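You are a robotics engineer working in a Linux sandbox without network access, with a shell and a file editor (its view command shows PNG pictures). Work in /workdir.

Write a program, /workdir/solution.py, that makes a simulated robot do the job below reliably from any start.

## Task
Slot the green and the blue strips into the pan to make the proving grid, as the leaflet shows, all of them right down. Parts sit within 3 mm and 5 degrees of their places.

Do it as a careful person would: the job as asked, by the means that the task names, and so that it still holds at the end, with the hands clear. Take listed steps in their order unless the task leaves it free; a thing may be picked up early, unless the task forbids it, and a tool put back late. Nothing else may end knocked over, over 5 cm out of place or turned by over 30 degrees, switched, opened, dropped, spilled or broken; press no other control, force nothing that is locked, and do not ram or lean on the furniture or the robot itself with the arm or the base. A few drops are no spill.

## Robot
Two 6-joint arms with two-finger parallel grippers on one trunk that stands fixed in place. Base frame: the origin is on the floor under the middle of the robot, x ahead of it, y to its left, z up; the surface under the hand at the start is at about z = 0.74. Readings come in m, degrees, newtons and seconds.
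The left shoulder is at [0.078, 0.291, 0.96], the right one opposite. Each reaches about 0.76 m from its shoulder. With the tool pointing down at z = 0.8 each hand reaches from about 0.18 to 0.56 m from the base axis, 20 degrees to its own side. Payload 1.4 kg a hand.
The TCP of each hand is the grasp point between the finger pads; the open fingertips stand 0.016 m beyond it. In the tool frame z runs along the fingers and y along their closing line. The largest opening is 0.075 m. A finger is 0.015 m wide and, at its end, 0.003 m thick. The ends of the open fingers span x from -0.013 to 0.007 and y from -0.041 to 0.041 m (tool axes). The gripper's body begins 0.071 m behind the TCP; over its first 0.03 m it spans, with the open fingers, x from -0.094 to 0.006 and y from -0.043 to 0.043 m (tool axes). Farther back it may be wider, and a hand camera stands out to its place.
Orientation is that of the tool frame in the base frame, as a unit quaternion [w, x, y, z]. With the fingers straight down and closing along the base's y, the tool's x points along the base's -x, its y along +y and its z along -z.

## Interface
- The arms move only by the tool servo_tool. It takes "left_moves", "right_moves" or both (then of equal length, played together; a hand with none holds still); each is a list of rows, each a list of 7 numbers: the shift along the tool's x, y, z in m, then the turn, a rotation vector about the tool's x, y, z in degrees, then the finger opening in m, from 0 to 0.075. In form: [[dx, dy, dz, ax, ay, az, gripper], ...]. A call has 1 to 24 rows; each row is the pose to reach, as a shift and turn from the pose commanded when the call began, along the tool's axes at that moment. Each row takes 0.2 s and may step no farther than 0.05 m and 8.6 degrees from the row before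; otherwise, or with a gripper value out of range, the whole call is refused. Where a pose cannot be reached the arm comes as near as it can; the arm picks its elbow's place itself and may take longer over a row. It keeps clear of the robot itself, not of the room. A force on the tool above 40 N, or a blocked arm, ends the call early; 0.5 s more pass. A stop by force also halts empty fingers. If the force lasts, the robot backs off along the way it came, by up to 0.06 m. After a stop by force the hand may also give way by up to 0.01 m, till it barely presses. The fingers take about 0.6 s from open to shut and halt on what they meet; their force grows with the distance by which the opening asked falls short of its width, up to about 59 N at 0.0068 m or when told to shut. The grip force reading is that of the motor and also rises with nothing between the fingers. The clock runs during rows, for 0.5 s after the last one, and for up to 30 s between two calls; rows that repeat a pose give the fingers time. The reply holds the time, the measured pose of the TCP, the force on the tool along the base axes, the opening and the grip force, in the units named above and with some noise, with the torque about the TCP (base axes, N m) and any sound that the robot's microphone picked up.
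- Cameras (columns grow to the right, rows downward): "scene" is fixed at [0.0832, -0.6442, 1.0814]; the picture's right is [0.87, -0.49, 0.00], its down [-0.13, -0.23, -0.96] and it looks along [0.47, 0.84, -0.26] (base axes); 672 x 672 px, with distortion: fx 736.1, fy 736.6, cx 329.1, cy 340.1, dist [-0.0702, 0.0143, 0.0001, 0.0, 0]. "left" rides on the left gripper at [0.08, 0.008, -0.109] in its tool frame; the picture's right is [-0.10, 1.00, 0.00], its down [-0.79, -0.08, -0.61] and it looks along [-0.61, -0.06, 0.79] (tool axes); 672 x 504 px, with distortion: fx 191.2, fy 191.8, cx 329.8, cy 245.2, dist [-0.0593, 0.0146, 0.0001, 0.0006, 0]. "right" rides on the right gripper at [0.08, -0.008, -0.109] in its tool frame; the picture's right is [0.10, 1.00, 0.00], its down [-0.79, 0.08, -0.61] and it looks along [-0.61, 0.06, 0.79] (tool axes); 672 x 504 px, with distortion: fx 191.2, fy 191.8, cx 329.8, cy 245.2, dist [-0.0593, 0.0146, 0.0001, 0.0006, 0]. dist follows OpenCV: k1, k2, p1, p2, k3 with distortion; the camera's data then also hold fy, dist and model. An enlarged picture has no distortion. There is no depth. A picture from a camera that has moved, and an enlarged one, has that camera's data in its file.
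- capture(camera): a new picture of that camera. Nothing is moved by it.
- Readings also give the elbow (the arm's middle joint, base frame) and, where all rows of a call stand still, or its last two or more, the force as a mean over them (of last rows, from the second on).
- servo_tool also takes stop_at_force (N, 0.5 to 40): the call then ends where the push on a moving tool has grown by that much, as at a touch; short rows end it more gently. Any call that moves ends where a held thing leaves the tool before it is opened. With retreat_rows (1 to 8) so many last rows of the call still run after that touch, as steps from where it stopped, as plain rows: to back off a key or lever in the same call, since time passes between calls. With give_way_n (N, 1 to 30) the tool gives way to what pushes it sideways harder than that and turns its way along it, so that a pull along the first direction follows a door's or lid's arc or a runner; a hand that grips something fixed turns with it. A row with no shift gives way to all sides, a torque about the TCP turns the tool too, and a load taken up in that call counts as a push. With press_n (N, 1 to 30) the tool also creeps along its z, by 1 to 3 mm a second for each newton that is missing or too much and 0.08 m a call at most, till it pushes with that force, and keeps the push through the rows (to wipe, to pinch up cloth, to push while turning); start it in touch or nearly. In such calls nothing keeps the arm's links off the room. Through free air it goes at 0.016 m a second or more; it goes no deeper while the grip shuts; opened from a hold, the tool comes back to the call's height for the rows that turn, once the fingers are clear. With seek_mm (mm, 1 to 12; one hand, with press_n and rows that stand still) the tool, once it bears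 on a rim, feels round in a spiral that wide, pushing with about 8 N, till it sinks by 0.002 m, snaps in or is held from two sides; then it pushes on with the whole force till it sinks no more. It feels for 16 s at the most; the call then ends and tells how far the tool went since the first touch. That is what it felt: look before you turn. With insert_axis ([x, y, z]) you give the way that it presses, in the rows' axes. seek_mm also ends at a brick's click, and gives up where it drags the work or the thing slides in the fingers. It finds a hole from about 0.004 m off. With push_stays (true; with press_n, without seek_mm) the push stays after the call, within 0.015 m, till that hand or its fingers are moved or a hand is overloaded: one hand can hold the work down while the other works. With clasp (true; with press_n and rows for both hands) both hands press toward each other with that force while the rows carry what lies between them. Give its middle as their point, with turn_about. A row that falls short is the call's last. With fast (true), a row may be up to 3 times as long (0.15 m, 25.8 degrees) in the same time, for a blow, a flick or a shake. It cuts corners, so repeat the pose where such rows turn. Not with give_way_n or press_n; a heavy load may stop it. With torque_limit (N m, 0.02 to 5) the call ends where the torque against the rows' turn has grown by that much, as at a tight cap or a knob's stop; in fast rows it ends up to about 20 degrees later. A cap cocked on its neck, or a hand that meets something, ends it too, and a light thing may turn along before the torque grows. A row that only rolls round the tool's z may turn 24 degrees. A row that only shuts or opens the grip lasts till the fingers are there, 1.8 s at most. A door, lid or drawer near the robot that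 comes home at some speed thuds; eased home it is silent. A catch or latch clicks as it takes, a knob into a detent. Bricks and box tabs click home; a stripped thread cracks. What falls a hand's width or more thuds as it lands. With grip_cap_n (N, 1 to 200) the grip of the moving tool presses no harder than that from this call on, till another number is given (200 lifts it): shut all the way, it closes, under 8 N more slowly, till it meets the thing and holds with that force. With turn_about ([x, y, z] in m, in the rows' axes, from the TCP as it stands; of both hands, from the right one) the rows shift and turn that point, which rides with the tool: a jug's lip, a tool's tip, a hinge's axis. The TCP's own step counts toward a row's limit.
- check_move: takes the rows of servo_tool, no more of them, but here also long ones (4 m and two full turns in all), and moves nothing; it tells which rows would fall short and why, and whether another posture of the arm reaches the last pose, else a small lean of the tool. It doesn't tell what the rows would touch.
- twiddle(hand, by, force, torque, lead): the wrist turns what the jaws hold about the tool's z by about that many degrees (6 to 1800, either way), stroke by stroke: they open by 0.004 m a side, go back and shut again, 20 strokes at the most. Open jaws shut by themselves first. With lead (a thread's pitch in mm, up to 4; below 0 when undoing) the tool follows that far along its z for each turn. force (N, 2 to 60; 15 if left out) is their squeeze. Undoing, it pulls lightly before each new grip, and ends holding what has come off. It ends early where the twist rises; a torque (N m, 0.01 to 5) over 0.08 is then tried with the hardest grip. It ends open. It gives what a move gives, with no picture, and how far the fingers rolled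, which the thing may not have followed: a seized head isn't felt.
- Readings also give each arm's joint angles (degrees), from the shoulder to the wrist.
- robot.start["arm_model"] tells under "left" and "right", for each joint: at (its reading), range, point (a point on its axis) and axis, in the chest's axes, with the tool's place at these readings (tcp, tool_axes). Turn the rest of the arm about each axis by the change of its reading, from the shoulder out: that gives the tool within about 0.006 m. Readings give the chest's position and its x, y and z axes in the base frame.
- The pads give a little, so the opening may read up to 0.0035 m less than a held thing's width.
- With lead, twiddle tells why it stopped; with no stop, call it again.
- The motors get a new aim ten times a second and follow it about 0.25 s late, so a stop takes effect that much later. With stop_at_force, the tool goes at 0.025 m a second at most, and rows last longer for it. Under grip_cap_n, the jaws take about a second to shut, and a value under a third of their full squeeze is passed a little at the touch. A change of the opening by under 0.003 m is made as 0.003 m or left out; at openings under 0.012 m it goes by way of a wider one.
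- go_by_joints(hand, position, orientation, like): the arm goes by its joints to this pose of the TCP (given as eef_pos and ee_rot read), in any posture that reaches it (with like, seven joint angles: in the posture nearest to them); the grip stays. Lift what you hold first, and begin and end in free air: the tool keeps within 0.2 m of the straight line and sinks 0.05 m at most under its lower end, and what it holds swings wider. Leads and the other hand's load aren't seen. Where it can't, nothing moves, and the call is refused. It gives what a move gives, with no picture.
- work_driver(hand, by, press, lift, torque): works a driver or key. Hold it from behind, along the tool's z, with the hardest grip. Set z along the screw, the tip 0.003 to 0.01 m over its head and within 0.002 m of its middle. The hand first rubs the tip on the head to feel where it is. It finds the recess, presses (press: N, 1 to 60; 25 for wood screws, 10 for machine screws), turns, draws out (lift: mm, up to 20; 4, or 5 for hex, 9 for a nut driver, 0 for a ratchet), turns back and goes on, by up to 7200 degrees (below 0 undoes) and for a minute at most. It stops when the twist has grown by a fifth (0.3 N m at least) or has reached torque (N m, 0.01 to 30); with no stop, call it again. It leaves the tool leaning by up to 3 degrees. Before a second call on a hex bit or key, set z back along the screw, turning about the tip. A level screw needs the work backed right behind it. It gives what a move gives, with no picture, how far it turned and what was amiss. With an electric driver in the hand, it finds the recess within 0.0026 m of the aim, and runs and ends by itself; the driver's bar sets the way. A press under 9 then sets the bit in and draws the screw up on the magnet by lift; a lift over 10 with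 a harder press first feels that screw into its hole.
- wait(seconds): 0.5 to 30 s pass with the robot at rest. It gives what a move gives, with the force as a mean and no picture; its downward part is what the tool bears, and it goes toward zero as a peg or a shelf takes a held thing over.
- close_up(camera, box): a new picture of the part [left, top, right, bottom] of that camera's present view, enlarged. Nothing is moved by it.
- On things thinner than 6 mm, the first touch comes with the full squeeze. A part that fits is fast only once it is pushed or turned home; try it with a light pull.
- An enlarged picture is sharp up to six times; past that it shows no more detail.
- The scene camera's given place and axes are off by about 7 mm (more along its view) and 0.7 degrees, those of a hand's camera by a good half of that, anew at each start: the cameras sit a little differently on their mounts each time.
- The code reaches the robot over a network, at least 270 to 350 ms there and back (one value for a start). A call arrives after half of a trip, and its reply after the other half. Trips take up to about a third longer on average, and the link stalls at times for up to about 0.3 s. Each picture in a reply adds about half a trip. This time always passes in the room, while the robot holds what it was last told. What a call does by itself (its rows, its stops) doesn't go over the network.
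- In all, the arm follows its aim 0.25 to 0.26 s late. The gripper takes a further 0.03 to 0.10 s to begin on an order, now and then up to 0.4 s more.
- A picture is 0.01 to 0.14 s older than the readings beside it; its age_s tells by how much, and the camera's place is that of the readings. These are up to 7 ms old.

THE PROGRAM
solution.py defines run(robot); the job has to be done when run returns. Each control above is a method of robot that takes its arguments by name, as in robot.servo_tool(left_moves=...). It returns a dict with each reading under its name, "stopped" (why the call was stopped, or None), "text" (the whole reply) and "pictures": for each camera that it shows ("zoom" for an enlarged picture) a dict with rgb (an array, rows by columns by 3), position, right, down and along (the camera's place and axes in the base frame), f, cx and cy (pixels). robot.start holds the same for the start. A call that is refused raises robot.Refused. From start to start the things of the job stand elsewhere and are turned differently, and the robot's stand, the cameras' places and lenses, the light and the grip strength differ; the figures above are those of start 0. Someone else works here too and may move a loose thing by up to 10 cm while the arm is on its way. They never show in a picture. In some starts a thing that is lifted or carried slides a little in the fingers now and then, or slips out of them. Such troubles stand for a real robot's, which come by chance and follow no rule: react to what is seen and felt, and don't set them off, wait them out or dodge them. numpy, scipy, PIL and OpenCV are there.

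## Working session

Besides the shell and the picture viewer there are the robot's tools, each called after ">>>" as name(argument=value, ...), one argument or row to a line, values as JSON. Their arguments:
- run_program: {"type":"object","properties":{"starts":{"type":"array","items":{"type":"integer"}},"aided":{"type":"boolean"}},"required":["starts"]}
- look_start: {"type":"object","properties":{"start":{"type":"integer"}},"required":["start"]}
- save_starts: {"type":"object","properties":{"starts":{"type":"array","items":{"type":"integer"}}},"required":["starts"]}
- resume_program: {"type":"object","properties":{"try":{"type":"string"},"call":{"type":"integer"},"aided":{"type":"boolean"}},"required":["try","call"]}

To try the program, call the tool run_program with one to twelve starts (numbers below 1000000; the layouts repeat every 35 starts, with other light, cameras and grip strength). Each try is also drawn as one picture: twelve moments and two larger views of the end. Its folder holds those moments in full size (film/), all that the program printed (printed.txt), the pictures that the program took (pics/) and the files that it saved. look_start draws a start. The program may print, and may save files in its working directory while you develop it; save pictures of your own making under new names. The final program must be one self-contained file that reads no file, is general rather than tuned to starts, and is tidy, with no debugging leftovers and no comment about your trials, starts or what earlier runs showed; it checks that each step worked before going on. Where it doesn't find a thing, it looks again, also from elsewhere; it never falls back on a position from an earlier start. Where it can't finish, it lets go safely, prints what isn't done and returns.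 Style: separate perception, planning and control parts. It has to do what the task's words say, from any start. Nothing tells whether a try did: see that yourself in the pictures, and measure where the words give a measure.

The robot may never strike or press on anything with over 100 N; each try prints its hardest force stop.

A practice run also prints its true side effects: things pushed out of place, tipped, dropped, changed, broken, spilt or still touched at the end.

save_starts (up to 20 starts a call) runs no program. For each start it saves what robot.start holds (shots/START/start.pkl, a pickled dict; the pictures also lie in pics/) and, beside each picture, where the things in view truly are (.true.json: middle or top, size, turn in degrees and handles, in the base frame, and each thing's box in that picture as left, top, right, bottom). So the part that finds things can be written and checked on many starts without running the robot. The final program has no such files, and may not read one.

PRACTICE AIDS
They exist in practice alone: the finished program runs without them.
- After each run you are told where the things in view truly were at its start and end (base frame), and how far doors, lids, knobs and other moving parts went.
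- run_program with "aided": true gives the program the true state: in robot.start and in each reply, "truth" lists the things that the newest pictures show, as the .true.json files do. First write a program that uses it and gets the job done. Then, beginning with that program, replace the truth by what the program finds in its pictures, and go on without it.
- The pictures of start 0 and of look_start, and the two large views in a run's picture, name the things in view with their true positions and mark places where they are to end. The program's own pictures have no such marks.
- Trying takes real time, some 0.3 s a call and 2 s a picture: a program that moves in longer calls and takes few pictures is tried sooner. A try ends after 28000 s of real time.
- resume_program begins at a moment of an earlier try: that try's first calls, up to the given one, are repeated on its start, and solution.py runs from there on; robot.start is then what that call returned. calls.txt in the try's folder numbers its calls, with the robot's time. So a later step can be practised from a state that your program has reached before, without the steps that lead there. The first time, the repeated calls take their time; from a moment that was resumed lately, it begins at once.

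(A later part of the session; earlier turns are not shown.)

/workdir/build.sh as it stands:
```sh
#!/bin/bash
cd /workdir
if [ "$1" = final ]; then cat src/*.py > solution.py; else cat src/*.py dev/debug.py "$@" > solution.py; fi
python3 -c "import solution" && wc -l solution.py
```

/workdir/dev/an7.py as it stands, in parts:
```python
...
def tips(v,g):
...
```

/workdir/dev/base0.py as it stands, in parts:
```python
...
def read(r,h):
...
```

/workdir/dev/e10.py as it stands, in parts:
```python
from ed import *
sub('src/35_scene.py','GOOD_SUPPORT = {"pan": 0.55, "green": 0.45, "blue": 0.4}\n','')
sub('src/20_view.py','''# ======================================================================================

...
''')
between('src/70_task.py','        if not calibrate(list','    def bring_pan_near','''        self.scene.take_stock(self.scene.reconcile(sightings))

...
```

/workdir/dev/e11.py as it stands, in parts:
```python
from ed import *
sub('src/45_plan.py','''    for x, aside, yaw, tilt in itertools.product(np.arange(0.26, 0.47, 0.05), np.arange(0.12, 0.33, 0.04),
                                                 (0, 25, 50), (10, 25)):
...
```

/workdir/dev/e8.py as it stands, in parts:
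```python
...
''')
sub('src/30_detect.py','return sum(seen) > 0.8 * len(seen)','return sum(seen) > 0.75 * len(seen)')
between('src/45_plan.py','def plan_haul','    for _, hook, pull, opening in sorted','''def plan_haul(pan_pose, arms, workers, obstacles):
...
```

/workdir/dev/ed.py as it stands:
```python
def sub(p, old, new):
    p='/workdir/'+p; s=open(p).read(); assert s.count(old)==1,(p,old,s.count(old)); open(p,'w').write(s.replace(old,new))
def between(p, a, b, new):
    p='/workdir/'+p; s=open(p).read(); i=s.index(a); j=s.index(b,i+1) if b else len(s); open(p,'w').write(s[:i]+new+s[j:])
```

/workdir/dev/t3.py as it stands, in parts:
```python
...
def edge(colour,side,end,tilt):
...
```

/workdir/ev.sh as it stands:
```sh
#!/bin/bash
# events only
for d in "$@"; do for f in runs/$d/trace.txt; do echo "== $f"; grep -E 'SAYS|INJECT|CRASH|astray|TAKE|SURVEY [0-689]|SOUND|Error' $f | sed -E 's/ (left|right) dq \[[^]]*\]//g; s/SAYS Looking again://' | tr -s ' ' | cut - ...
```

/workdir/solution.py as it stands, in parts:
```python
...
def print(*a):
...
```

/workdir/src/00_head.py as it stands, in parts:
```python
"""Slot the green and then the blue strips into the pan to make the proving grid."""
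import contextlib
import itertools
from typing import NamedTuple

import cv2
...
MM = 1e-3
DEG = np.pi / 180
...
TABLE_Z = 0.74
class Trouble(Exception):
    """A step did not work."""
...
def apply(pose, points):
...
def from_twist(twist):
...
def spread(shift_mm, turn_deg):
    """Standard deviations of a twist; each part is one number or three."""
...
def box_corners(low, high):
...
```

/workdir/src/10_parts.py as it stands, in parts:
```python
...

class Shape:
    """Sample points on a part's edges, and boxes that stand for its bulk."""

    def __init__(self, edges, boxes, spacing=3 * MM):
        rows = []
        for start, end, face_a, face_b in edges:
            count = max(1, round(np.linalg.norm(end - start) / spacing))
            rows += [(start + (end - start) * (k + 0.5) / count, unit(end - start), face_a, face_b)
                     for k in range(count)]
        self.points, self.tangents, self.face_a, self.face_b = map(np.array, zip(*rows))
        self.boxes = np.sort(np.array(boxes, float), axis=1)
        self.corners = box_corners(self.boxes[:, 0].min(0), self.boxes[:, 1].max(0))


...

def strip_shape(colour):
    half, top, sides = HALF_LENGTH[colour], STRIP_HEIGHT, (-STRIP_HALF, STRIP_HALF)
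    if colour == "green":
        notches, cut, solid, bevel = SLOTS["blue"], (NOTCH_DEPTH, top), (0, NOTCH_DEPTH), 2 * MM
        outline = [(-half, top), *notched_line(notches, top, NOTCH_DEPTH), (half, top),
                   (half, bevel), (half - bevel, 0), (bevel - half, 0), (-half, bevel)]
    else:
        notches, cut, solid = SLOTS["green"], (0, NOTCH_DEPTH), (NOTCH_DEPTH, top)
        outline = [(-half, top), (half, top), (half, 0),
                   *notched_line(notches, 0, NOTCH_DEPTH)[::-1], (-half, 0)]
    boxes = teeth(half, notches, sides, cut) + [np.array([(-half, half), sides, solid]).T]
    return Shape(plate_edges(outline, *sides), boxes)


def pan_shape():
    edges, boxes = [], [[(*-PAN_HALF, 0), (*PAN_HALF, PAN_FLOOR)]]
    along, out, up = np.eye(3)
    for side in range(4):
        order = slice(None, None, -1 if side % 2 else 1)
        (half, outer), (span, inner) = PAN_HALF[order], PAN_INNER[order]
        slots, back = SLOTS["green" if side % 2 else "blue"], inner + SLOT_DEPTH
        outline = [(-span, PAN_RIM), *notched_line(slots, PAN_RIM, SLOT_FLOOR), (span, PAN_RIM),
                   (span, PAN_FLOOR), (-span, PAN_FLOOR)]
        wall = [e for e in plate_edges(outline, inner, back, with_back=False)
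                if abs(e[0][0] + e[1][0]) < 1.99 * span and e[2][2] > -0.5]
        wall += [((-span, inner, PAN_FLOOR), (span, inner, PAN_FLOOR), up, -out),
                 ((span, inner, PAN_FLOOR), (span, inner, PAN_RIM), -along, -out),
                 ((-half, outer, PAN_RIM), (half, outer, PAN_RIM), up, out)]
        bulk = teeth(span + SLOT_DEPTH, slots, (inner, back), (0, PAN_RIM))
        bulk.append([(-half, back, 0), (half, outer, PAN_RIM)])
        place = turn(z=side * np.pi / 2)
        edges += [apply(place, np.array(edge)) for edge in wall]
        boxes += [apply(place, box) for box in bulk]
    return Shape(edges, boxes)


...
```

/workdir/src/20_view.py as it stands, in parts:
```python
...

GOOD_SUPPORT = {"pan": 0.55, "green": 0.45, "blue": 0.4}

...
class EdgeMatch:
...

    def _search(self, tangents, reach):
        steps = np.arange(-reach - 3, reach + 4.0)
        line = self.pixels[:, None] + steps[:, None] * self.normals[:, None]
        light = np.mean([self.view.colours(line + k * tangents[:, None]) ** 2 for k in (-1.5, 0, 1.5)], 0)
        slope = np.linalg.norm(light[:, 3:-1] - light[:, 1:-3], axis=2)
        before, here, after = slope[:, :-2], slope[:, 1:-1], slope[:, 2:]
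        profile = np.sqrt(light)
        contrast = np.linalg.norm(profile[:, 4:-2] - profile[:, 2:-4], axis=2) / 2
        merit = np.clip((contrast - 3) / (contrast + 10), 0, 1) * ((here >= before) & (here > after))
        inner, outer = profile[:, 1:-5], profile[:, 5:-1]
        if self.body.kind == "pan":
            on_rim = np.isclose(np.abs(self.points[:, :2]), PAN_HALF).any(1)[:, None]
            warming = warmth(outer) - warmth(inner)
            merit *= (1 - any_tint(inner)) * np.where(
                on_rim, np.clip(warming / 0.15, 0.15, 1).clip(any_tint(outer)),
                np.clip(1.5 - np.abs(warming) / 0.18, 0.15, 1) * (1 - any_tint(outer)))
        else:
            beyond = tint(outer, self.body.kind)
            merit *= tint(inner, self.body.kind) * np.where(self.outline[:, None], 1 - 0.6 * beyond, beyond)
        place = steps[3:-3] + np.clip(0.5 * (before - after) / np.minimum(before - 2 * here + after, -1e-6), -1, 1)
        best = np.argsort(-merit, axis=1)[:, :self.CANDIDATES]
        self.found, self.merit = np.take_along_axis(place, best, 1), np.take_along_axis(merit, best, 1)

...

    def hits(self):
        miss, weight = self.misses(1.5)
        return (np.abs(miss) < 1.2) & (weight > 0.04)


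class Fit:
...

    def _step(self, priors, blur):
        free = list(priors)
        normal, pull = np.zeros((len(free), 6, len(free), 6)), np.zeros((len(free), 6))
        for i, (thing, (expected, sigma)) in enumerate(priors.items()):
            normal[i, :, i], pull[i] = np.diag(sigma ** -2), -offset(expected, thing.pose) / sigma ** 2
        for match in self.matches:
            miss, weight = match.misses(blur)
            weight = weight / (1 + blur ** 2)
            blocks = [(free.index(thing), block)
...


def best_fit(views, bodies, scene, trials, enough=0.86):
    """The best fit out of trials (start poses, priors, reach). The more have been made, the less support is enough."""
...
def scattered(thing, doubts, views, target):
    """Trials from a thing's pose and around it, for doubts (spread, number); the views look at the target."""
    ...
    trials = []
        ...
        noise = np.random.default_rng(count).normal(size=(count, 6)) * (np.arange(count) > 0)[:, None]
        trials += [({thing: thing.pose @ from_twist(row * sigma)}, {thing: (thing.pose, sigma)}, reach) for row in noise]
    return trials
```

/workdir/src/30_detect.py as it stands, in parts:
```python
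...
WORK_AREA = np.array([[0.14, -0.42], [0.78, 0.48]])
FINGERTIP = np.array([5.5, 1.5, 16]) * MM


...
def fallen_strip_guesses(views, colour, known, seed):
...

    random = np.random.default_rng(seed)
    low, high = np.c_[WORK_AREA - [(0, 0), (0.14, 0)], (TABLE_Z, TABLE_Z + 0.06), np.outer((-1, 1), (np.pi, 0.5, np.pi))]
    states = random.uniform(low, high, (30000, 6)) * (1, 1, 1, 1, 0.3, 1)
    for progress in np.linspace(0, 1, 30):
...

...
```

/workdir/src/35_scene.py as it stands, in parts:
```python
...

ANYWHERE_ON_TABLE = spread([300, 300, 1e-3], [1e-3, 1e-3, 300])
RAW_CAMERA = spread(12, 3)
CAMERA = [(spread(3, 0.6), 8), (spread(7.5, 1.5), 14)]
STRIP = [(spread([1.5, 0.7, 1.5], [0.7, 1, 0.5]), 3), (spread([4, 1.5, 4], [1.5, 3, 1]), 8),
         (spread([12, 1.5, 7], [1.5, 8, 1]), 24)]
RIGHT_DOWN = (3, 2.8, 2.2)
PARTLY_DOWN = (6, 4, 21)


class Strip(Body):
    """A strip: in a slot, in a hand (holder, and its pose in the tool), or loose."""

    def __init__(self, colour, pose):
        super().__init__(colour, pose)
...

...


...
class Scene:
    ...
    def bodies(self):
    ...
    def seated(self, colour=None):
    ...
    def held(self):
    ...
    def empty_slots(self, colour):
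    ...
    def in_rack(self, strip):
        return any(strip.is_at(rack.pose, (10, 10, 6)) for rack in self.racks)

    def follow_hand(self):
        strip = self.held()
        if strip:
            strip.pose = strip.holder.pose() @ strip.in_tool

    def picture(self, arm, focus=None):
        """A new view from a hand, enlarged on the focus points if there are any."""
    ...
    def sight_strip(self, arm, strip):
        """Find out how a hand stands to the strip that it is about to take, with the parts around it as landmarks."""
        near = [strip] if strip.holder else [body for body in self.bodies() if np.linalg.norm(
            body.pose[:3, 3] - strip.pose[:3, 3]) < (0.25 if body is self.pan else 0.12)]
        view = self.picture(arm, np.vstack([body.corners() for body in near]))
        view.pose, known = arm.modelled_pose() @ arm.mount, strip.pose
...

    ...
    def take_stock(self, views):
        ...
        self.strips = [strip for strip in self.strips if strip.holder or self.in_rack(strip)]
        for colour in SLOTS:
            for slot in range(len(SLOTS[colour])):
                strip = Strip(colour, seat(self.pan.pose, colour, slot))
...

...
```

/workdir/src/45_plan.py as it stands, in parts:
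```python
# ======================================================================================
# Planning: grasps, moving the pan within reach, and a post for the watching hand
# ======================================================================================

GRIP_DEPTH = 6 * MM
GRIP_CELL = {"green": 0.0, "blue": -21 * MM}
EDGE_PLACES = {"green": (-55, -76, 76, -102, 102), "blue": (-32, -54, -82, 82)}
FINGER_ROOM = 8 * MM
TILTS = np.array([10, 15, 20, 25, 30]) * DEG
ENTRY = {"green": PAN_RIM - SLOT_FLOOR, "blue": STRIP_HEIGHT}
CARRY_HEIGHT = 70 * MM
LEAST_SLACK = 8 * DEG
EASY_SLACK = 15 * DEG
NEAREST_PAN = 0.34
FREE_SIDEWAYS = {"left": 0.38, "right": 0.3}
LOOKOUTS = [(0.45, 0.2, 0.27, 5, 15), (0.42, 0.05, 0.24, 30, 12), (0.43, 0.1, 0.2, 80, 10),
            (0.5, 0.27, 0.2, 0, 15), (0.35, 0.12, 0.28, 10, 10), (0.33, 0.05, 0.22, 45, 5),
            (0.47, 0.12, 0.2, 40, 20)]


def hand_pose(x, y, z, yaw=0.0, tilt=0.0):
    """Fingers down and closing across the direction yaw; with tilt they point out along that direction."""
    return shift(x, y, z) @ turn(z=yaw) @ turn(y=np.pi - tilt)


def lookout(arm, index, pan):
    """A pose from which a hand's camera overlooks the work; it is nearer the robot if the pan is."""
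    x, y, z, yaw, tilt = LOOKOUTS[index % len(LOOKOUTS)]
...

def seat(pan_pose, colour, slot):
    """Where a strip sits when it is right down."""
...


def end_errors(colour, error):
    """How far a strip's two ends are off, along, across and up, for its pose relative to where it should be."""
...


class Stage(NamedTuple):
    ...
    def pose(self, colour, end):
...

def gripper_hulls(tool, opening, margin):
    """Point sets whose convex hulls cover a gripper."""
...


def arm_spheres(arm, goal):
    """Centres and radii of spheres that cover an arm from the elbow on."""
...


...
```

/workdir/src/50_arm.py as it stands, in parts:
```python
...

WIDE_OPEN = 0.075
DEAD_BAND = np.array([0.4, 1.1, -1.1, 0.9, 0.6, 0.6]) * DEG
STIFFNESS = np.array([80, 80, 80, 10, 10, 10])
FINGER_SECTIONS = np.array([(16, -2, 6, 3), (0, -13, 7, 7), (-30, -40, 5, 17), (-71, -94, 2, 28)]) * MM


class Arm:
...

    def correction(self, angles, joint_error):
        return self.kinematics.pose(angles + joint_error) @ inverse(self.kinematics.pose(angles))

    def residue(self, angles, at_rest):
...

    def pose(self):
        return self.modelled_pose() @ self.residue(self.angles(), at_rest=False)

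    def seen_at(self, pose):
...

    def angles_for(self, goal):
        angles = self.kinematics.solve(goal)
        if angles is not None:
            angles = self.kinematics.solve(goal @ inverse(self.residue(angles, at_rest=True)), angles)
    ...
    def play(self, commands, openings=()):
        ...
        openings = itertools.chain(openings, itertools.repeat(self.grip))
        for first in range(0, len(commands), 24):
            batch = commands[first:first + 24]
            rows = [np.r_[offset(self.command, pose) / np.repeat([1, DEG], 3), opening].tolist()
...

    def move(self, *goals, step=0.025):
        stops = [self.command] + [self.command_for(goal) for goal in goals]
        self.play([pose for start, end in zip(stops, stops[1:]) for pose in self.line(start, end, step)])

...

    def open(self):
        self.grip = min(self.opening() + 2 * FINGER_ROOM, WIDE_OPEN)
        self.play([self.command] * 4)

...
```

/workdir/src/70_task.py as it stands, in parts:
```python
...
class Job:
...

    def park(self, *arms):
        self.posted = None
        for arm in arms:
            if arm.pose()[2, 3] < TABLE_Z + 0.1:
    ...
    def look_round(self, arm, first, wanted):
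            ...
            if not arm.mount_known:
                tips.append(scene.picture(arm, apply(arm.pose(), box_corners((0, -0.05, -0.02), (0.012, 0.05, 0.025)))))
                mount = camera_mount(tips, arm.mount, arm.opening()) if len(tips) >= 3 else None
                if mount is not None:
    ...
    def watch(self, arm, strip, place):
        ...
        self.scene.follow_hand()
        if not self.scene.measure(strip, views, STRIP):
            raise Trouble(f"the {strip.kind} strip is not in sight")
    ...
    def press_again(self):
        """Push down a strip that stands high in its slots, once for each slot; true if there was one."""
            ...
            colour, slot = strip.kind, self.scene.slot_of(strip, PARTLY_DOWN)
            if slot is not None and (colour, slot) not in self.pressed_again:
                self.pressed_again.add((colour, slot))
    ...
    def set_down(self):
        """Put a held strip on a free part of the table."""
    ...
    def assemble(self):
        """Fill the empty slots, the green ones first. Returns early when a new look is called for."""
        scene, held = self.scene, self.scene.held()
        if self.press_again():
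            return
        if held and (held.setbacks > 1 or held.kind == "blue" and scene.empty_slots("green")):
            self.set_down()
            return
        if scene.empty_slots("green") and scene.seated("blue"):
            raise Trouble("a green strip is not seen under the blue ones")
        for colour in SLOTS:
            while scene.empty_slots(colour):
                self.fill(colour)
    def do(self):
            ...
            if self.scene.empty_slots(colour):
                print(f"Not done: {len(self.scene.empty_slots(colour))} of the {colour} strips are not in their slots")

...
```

```bash
cd /workdir && ./ev.sh 022_start11 022_start33 022_start34; python3 dev/calls.py 022_start11 231 237 | cut -c1-170;  python3 dev/calls.py 022_start33 96 101 | cut -c1-170; ./ev.sh '022_start*' | grep -c astray; cat dev/calls.py; ls runs/022_start11
```

```text
== runs/022_start11/trace.txt
[236] the right hand was stopped: stopped in row 6 (right hand): the held thing left the tool; the commanded pose is now the measured one
[262] blue [459.5 -75.7 738.4] ypr [179.4 0.5 0.2] astray 
[347] TAKE right [-23.9 0. 34. ] ypr [180. 20. 180.] tool [435.3 -75.3 772.2] ypr [179.4 20.5 180. ]
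== runs/022_start33/trace.txt
[100] the left hand was stopped: stopped in row 4 (left hand): the held thing left the tool; the commanded pose is now the measured one
== runs/022_start34/trace.txt
[40] the pan is not where it was
231 right 15 [9.6, -1.7, 43.1, 0.4, 0.3, -0.1, 20.0] t 556.6 pos [0.464, -0.1436, 0.7783] F [0.7, -0.2, 0.8] M [0.0, 0.01, 0.02] op 0.019 0.0  
232 right 4 [0.0, 0.0, 0.0, -0.0, 0.0, -0.0, 4.0] t 559.0 pos [0.4648, -0.1435, 0.7782] F [0.5, -0.3, -0.3] M [-0.02, 0.01, 0.01] op 0.0041 0.2  
233 right 2 [0.0, 0.0, 0.0, -0.0, 0.0, -0.0, 0.0] t 560.3 pos [0.4648, -0.1439, 0.7782] F [-0.3, -0.1, 0.1] M [0.01, 0.02, 0.01] op 0.0032 58.6  
234 right 9 [-6.2, 0.9, -22.6, -0.2, -0.5, 0.0, 0.0] t 563.0 pos [0.4617, -0.1448, 0.7931] F [0.0, 0.1, -0.2] M [0.01, 0.01, 0.01] op 0.0032 59.5  
235 right 4 [-9.5, 0.2, -53.7, 0.0, 0.0, -0.0, 0.0] t 564.7 pos [0.4605, -0.1451, 0.8431] F [-1.9, -1.3, -1.3] M [0.05, -0.02, 0.01] op 0.0032 59.1  
236 right 9 [130.8, 174.7, -22.1, -0.4, -0.3, -2.0, 0.0] t 566.8 pos [0.3844, -0.0257, 0.8493] F [1.0, 0.1, -0.4] M [0.04, -0.02, 0.01] op 0.0 44.6 stopped in row 6 (righ
237 left 8 [92.7, -68.0, -93.6, -13.2, 18.4, -48.5, 0.0] t 569.2 pos [0.3199, 0.3011, 0.928] F [0.7, -0.5, -0.2] M [-0.03, 0.0, -0.02] op 0.0 44.6  
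96 left 15 [12.2, 2.6, 42.3, -0.1, 0.4, 0.1, 20.0] t 253.3 pos [0.4852, 0.2064, 0.78] F [0.5, -1.0, -0.1] M [0.0, 0.02, 0.03] op 0.0197 0.0  
97 left 4 [0.0, -0.0, -0.0, -0.0, -0.0, 0.0, 4.0] t 255.7 pos [0.4848, 0.2064, 0.7799] F [-1.2, 0.1, 0.4] M [-0.01, -0.02, -0.02] op 0.0038 4.5  
98 left 2 [0.0, -0.0, -0.0, -0.0, -0.0, 0.0, 0.0] t 257.2 pos [0.4854, 0.2063, 0.78] F [1.0, 0.6, 0.3] M [-0.01, 0.05, -0.09] op 0.0031 53.6  
99 left 9 [-7.3, -1.4, -22.3, 0.1, -0.5, -0.0, 0.0] t 259.8 pos [0.4832, 0.2067, 0.7936] F [0.3, -0.1, -1.3] M [0.02, 0.0, -0.01] op 0.0031 54.0  
100 left 4 [-11.5, -2.3, -52.6, -0.0, 0.0, 0.0, 0.0] t 261.6 pos [0.4825, 0.2066, 0.8423] F [-1.6, -0.3, -0.2] M [-0.02, -0.01, -0.01] op 0.0 41.4 stopped in row 4 (left 
101 left 8 [114.3, 84.5, -117.9, -0.3, 3.5, 1.6, 0.0] t 264.0 pos [0.3473, 0.2914, 0.9296] F [2.1, -0.6, 0.1] M [-0.02, -0.05, 0.07] op 0.0 41.1  
1
import pickle,sys,numpy as np
L=pickle.load(open(f'/workdir/runs/{sys.argv[1]}/log.pkl','rb'))
for i in range(int(sys.argv[2]),min(len(L),int(sys.argv[3])+1)):
    n,kw,r=L[i]
    if n!='servo_tool': print(i,n,kw); continue
    k=[k for k in kw if k.endswith('_moves')][0]; h=k.split('_')[0]
    print(i,h,len(kw[k]),np.round(np.array(kw[k][-1])*[1e3,1e3,1e3,1,1,1,1e3],1).tolist(),'t',r['time_s'],'pos',r[h+'_eef_pos'],'F',r[h+'_wrist_force'],'M',r[h+'_moment'],'op',r[h+'_opening'],r[h+'_finger_force'],r['stopped'] or '', r.get('heard',''))
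    if len(sys.argv)>4 and r['stopped']: print(r['text'])
calls.txt
film
film.png
fits.pkl
log.pkl
pics
printed.txt
solution.py
stock.pkl
trace.txt
```

```bash
cd /workdir && for d in runs/022_*; do echo -n "$d: "; awk '/PICKED/{n=0} /WATCH/{n++} /SEATED/{printf "%s%d ", substr($3,1,1), n} /END/{print $5,$7}' $d/trace.txt; done; cat runs/022_*/trace.txt | awk '/fit (View|Strip)/{k=$3" "substr($4,1,3)" "($(NF-1)=="f=191"?"wide":"zoom"); print k, $6}' | sort -k1,3 -k4n | awk '{k=$1" "$2" "$3; a[k]=a[k]" "$4; n[k]++; if(n[k]<=8) b[k]=b[k]" "$4} END{for(k in a) print k, n[k], b[k]}'
```

```text
runs/022_start11: g5 g5 g5 b7 b7 b7 b7 1058.0 108
runs/022_start23: g5 g6 g5 b6 b6 b6 b6 703.5 46
runs/022_start27: g8 g5 g5 b6 b7 b8 b6 875.9 84
runs/022_start28: g5 g5 g6 b7 b7 b7 b6 710.6 50
runs/022_start29: g5 g5 g6 b8 b6 b6 b8 731.8 53
runs/022_start30: g6 g5 g10 b7 b7 b12 b6 805.0 63
runs/022_start31: g6 g8 g5 b6 b8 b8 b6 741.8 56
runs/022_start32: g6 g5 g5 b6 b6 b6 b7 893.1 99
runs/022_start33: g5 g5 g5 b6 b6 b8 b6 972.6 89
runs/022_start34: g5 g5 g6 b7 b6 b6 b7 980.3 95
runs/022_start36: g5 g6 g7 b6 b6 b7 b8 907.2 87
runs/022_start57: g5 g6 g6 b6 b7 b6 b6 900.7 92
View gre zoom 10  0.55 0.62 0.64 0.69 0.71 0.73 0.73 0.75
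Strip blu wide 87  0.50 0.51 0.51 0.51 0.53 0.55 0.55 0.55
View blu zoom 21  0.49 0.50 0.53 0.56 0.57 0.60 0.60 0.61
Strip gre wide 63  0.54 0.55 0.57 0.58 0.58 0.59 0.59 0.59
View pan zoom 1124  0.57 0.59 0.68 0.70 0.70 0.70 0.71 0.71
Strip blu zoom 372  0.48 0.50 0.50 0.51 0.54 0.54 0.54 0.55
View pan wide 241  0.54 0.61 0.63 0.63 0.63 0.65 0.66 0.66
Strip gre zoom 241  0.52 0.53 0.53 0.53 0.54 0.55 0.56 0.56
```

```bash
cd /workdir && rm -rf dev/src_v2 && cp -r src dev/src_v2 && cd dev && cat > e12.py <<'E'
from ed import *
import re
def cut(p,a,b):
    f='/workdir/'+p; s=open(f).read(); i=s.index(a); j=s.index(b,i+1); open(f,'w').write(s[:i]+s[j:]); return s[i:j]

sub('src/00_head.py','''"""Slot the green and then the blue strips into the pan to make the proving grid."""''','''"""Slot the green and then the blue strips into the pan to make the proving grid.

The arms' readings are too coarse for the slots, so everything is measured against the pan itself: edge models of
the pan and the strips are fitted to the hands' pictures. One hand carries a strip while the other one watches.
"""''')

# ---- models
between('src/10_parts.py','# ====','class Shape','''# ======================================================================================
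# Models of the parts (origin in the middle of the underside, x along the length, z up)
# and of the gripper
# ======================================================================================

PAN_HALF = np.array([116.7, 95.7]) * MM
PAN_INNER = np.array([105, 84]) * MM
PAN_RIM = 28 * MM
PAN_FLOOR = 6 * MM
SLOT_FLOOR = 7 * MM
SLOT_DEPTH = 8 * MM
SLOT_HALF = 2.5 * MM
CHAMFER = 1.5 * MM
STRIP_HEIGHT = 40 * MM
STRIP_HALF = 2 * MM
NOTCH_DEPTH = 20 * MM
HALF_LENGTH = {"green": 112.5 * MM, "blue": 91.5 * MM}
# Each colour's slots across the pan, with the colours in the leaflet's order.
SLOTS = {"green": np.array([-42, 0, 42]) * MM, "blue": np.array([-63, -21, 21, 63]) * MM}

WIDE_OPEN = 0.075
FINGERTIP = np.array([5.5, 1.5, 16]) * MM
# Cuts through a finger, in the tool's axes: z, least x, greatest x, thickness.
FINGER_SECTIONS = np.array([(16, -2, 6, 3), (0, -13, 7, 7), (-30, -40, 5, 17), (-71, -94, 2, 28)]) * MM


''')
seat=cut('src/45_plan.py','def seat(','def end_errors')
hulls=cut('src/45_plan.py','def gripper_hulls','def arm_spheres')
open('/workdir/src/10_parts.py','a').write(seat+hulls)
sub('src/10_parts.py','''    """Sample points on a part's edges, and boxes that stand for its bulk."""''','''    """Sample points on a part's edges (start, end, the normals of both faces), and boxes that stand for its bulk."""''')
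sub('src/10_parts.py','def strip_shape(colour):\n','def strip_shape(colour):\n    """Green strips are notched from above, blue ones from below."""\n')
sub('src/10_parts.py','def pan_shape():\n','def pan_shape():\n    """A floor and four walls that are slotted on the inside."""\n')
sub('src/30_detect.py','FINGERTIP = np.array([5.5, 1.5, 16]) * MM\n','')
sub('src/50_arm.py','''WIDE_OPEN = 0.075
DEAD_BAND = np.array([0.4, 1.1, -1.1, 0.9, 0.6, 0.6]) * DEG
STIFFNESS = np.array([80, 80, 80, 10, 10, 10])
FINGER_SECTIONS = np.array([(16, -2, 6, 3), (0, -13, 7, 7), (-30, -40, 5, 17), (-71, -94, 2, 28)]) * MM
''','''DEAD_BAND = np.array([0.4, 1.1, -1.1, 0.9, 0.6, 0.6]) * DEG  # how far friction lets each joint trail its command
STIFFNESS = np.array([80, 80, 80, 10, 10, 10])  # N m a radian
MOST_ROWS = 24
''')
sub('src/50_arm.py','''range(0, len(commands), 24):
            batch = commands[first:first + 24]''','''range(0, len(commands), MOST_ROWS):
            batch = commands[first:first + MOST_ROWS]''')

# ---- perception
sub('src/20_view.py','"blue": 0.4}','"blue": 0.4}  # the share of a part\'s edges that must be found')
sub('src/20_view.py','    def _search(self, tangents, reach):\n','    def _search(self, tangents, reach):\n        """Keep the strongest steps of fitting colours along each sample\'s normal."""\n')
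sub('src/20_view.py','    def hits(self):\n','    def hits(self):\n        """Which samples lie on a picture edge."""\n')
sub('src/20_view.py','    def _step(self, priors, blur):\n','    def _step(self, priors, blur):\n        """One Gauss-Newton step; picture edges count the less, the more blurs (pixels) they are away."""\n')
sub('src/20_view.py','''        trials += [({thing: thing.pose @ from_twist(row * sigma)}, {thing: (thing.pose, sigma)}, reach) for row in noise]''','''        priors = {thing: (thing.pose, sigma)}
        trials += [({thing: thing.pose @ from_twist(row * sigma)}, priors, reach) for row in noise]''')
sub('src/30_detect.py','''    low, high = np.c_[WORK_AREA - [(0, 0), (0.14, 0)], (TABLE_Z, TABLE_Z + 0.06), np.outer((-1, 1), (np.pi, 0.5, np.pi))]
''','''    low = np.r_[WORK_AREA[0], TABLE_Z, -np.pi, -0.5, -np.pi]
    high = np.r_[FARTHEST_REACH, WORK_AREA[1, 1], TABLE_Z + 0.06, np.pi, 0.5, np.pi]
''')
sub('src/30_detect.py','0.48]])\n','0.48]])\nFARTHEST_REACH = 0.64\n')
between('src/35_scene.py','ANYWHERE_ON_TABLE =','class Strip','''ANYWHERE_ON_TABLE = spread([300, 300, 1e-3], [1e-3, 1e-3, 300])
RAW_CAMERA = spread(12, 3)
# Ever wider searches: the spread of the pose, and the number of trials.
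CAMERA_DOUBTS = [(spread(3, 0.6), 8), (spread(7.5, 1.5), 14)]
STRIP_DOUBTS = [(spread([1.5, 0.7, 1.5], [0.7, 1, 0.5]), 3), (spread([4, 1.5, 4], [1.5, 3, 1]), 8),
                (spread([12, 1.5, 7], [1.5, 8, 1]), 24)]
# How far a strip may be off, in mm along, across and up.
RIGHT_DOWN = (3, 2.8, 2.2)
PARTLY_DOWN = (6, 4, 21)
IN_RACK = (10, 10, 6)


''')
p='/workdir/src/35_scene.py'; s=open(p).read()
s=re.sub(r'\bCAMERA\b','CAMERA_DOUBTS',s); s=re.sub(r'\bSTRIP\b','STRIP_DOUBTS',s); s=s.replace('rack.pose, (10, 10, 6))','rack.pose, IN_RACK)'); open(p,'w').write(s)
sub('src/70_task.py','views, STRIP)','views, STRIP_DOUBTS)')
sub('src/35_scene.py','    def follow_hand(self):\n','    def follow_hand(self):\n        """Move the held strip along with its hand."""\n')
sub('src/35_scene.py','''        near = [strip] if strip.holder else [body for body in self.bodies() if np.linalg.norm(
            body.pose[:3, 3] - strip.pose[:3, 3]) < (0.25 if body is self.pan else 0.12)]
''','''        def is_near(body):
            return np.linalg.norm((body.pose - strip.pose)[:3, 3]) < (0.25 if body is self.pan else 0.12)

        near = [strip] if strip.holder else list(filter(is_near, self.bodies()))
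''')

# ---- planning
between('src/45_plan.py','GRIP_DEPTH =','def hand_pose','''GRIP_DEPTH = 6 * MM  # of the TCP under a strip's top edge
GRIP_CELL = {"green": 0.0, "blue": -21 * MM}  # the middle of the grid's cell in which a strip is held
EDGE_PLACES = {"green": (-55, -76, 76, -102, 102), "blue": (-32, -54, -82, 82)}  # mm along a strip, clear of notches
FINGER_ROOM = 8 * MM  # on either side of a strip when the fingers are open
TILTS = np.array([10, 15, 20, 25, 30]) * DEG
ENTRY = {"green": PAN_RIM - SLOT_FLOOR, "blue": STRIP_HEIGHT}  # the height over its seat at which a strip engages
CARRY_HEIGHT = 70 * MM
LEAST_SLACK = 8 * DEG
EASY_SLACK = 15 * DEG
NEAREST_PAN = 0.34
FREE_SIDEWAYS = {"left": 0.38, "right": 0.3}
# x, y toward the hand's own side, height over the table, inward yaw and tilt in degrees.
LOOKOUTS = [(0.45, 0.2, 0.27, 5, 15), (0.42, 0.05, 0.24, 30, 12), (0.43, 0.1, 0.2, 80, 10),
            (0.5, 0.27, 0.2, 0, 15), (0.35, 0.12, 0.28, 10, 10), (0.33, 0.05, 0.22, 45, 5),
            (0.47, 0.12, 0.2, 40, 20)]


''')

# ---- control
sub('src/50_arm.py','    def correction(self, angles, joint_error):\n','    def correction(self, angles, joint_error):\n        """How the tool moves, in the base frame, if the joints are off by an error."""\n')
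sub('src/50_arm.py','    def pose(self):\n','    def pose(self):\n        """The best estimate of where the tool truly is."""\n')
sub('src/50_arm.py','    def angles_for(self, goal):\n','    def angles_for(self, goal):\n        """The joint readings at which the tool is truly at a goal, or None."""\n')
sub('src/50_arm.py','    def move(self, *goals, step=0.025):\n','    def move(self, *goals, step=0.025):\n        """Go through the goals along straight lines."""\n')
sub('src/50_arm.py','    def open(self):\n','    def open(self):\n        """Let go, with the fingers opening no wider than they need to."""\n')

# ---- job
sub('src/70_task.py','    def park(self, *arms):\n','    def park(self, *arms):\n        """Lift the hands and take each to its own side."""\n')
sub('src/70_task.py','''                tips.append(scene.picture(arm, apply(arm.pose(), box_corners((0, -0.05, -0.02), (0.012, 0.05, 0.025)))))
''','''                fingers = apply(arm.pose(), box_corners((0, -0.05, -0.02), (0.012, 0.05, 0.025)))
                tips.append(scene.picture(arm, fingers))
''')
sub('src/70_task.py','if slot is not None and (colour, slot) not in','if slot in self.scene.empty_slots(colour) and (colour, slot) not in')
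between('src/70_task.py','        scene, held = self.scene, self.scene.held()','        for colour in SLOTS:\n            while','''        scene, held = self.scene, self.scene.held()
        due = next(filter(scene.empty_slots, SLOTS))
        if self.press_again():
            return
        if held and (held.setbacks > 1 or held.kind != due):
            self.set_down()
            return
        if due == "green" and scene.seated("blue"):
            raise Trouble("a green strip is not seen under the blue ones")
''')
sub('src/70_task.py','''                print(f"Not done: {len(self.scene.empty_slots(colour))} of the {colour} strips are not in their slots")''','''                print(f"Not done: {len(self.scene.empty_slots(colour))} {colour} strip(s) not right down in the pan")''')
E
python3 e12.py; cd ..; ./build.sh final; awk 'length>120{print FILENAME": "FNR": "length}' src/*.py; python3 - <<'E'
import ast,re
s=open('/workdir/solution.py').read(); t=ast.parse(s)
names=[n.name for n in ast.walk(t) if isinstance(n,(ast.FunctionDef,ast.ClassDef))]+[x.id for n in t.body if isinstance(n,ast.Assign) for x in n.targets]+list({n.attr for n in ast.walk(t) if isinstance(n,ast.Attribute) and isinstance(n.ctx,ast.Store)})
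print([n for n in names if len(re.findall(r'\b'+n+r'\b',s))<2])
E
tail -c 100 solution.py | od -c | tail -3
```

```text
1653 solution.py
src/35_scene.py: 116: 123
[]
0000120                   J   o   b   (   r   o   b   o   t   )   .   d
0000140   o   (   )  \n
0000144
```

```bash
cd /workdir/dev && python3 - <<'E'
from ed import *
sub('src/35_scene.py','''        fit = best_fit([view], [self.pan] + self.seated(), self.bodies(), scattered(view, CAMERA_DOUBTS, [view], self.pan))
''','''        trials = scattered(view, CAMERA_DOUBTS, [view], self.pan)
        fit = best_fit([view], [self.pan] + self.seated(), self.bodies(), trials)
''')
E
cd ..; ./build.sh dev/drop.py
```

```text
1758 solution.py
```

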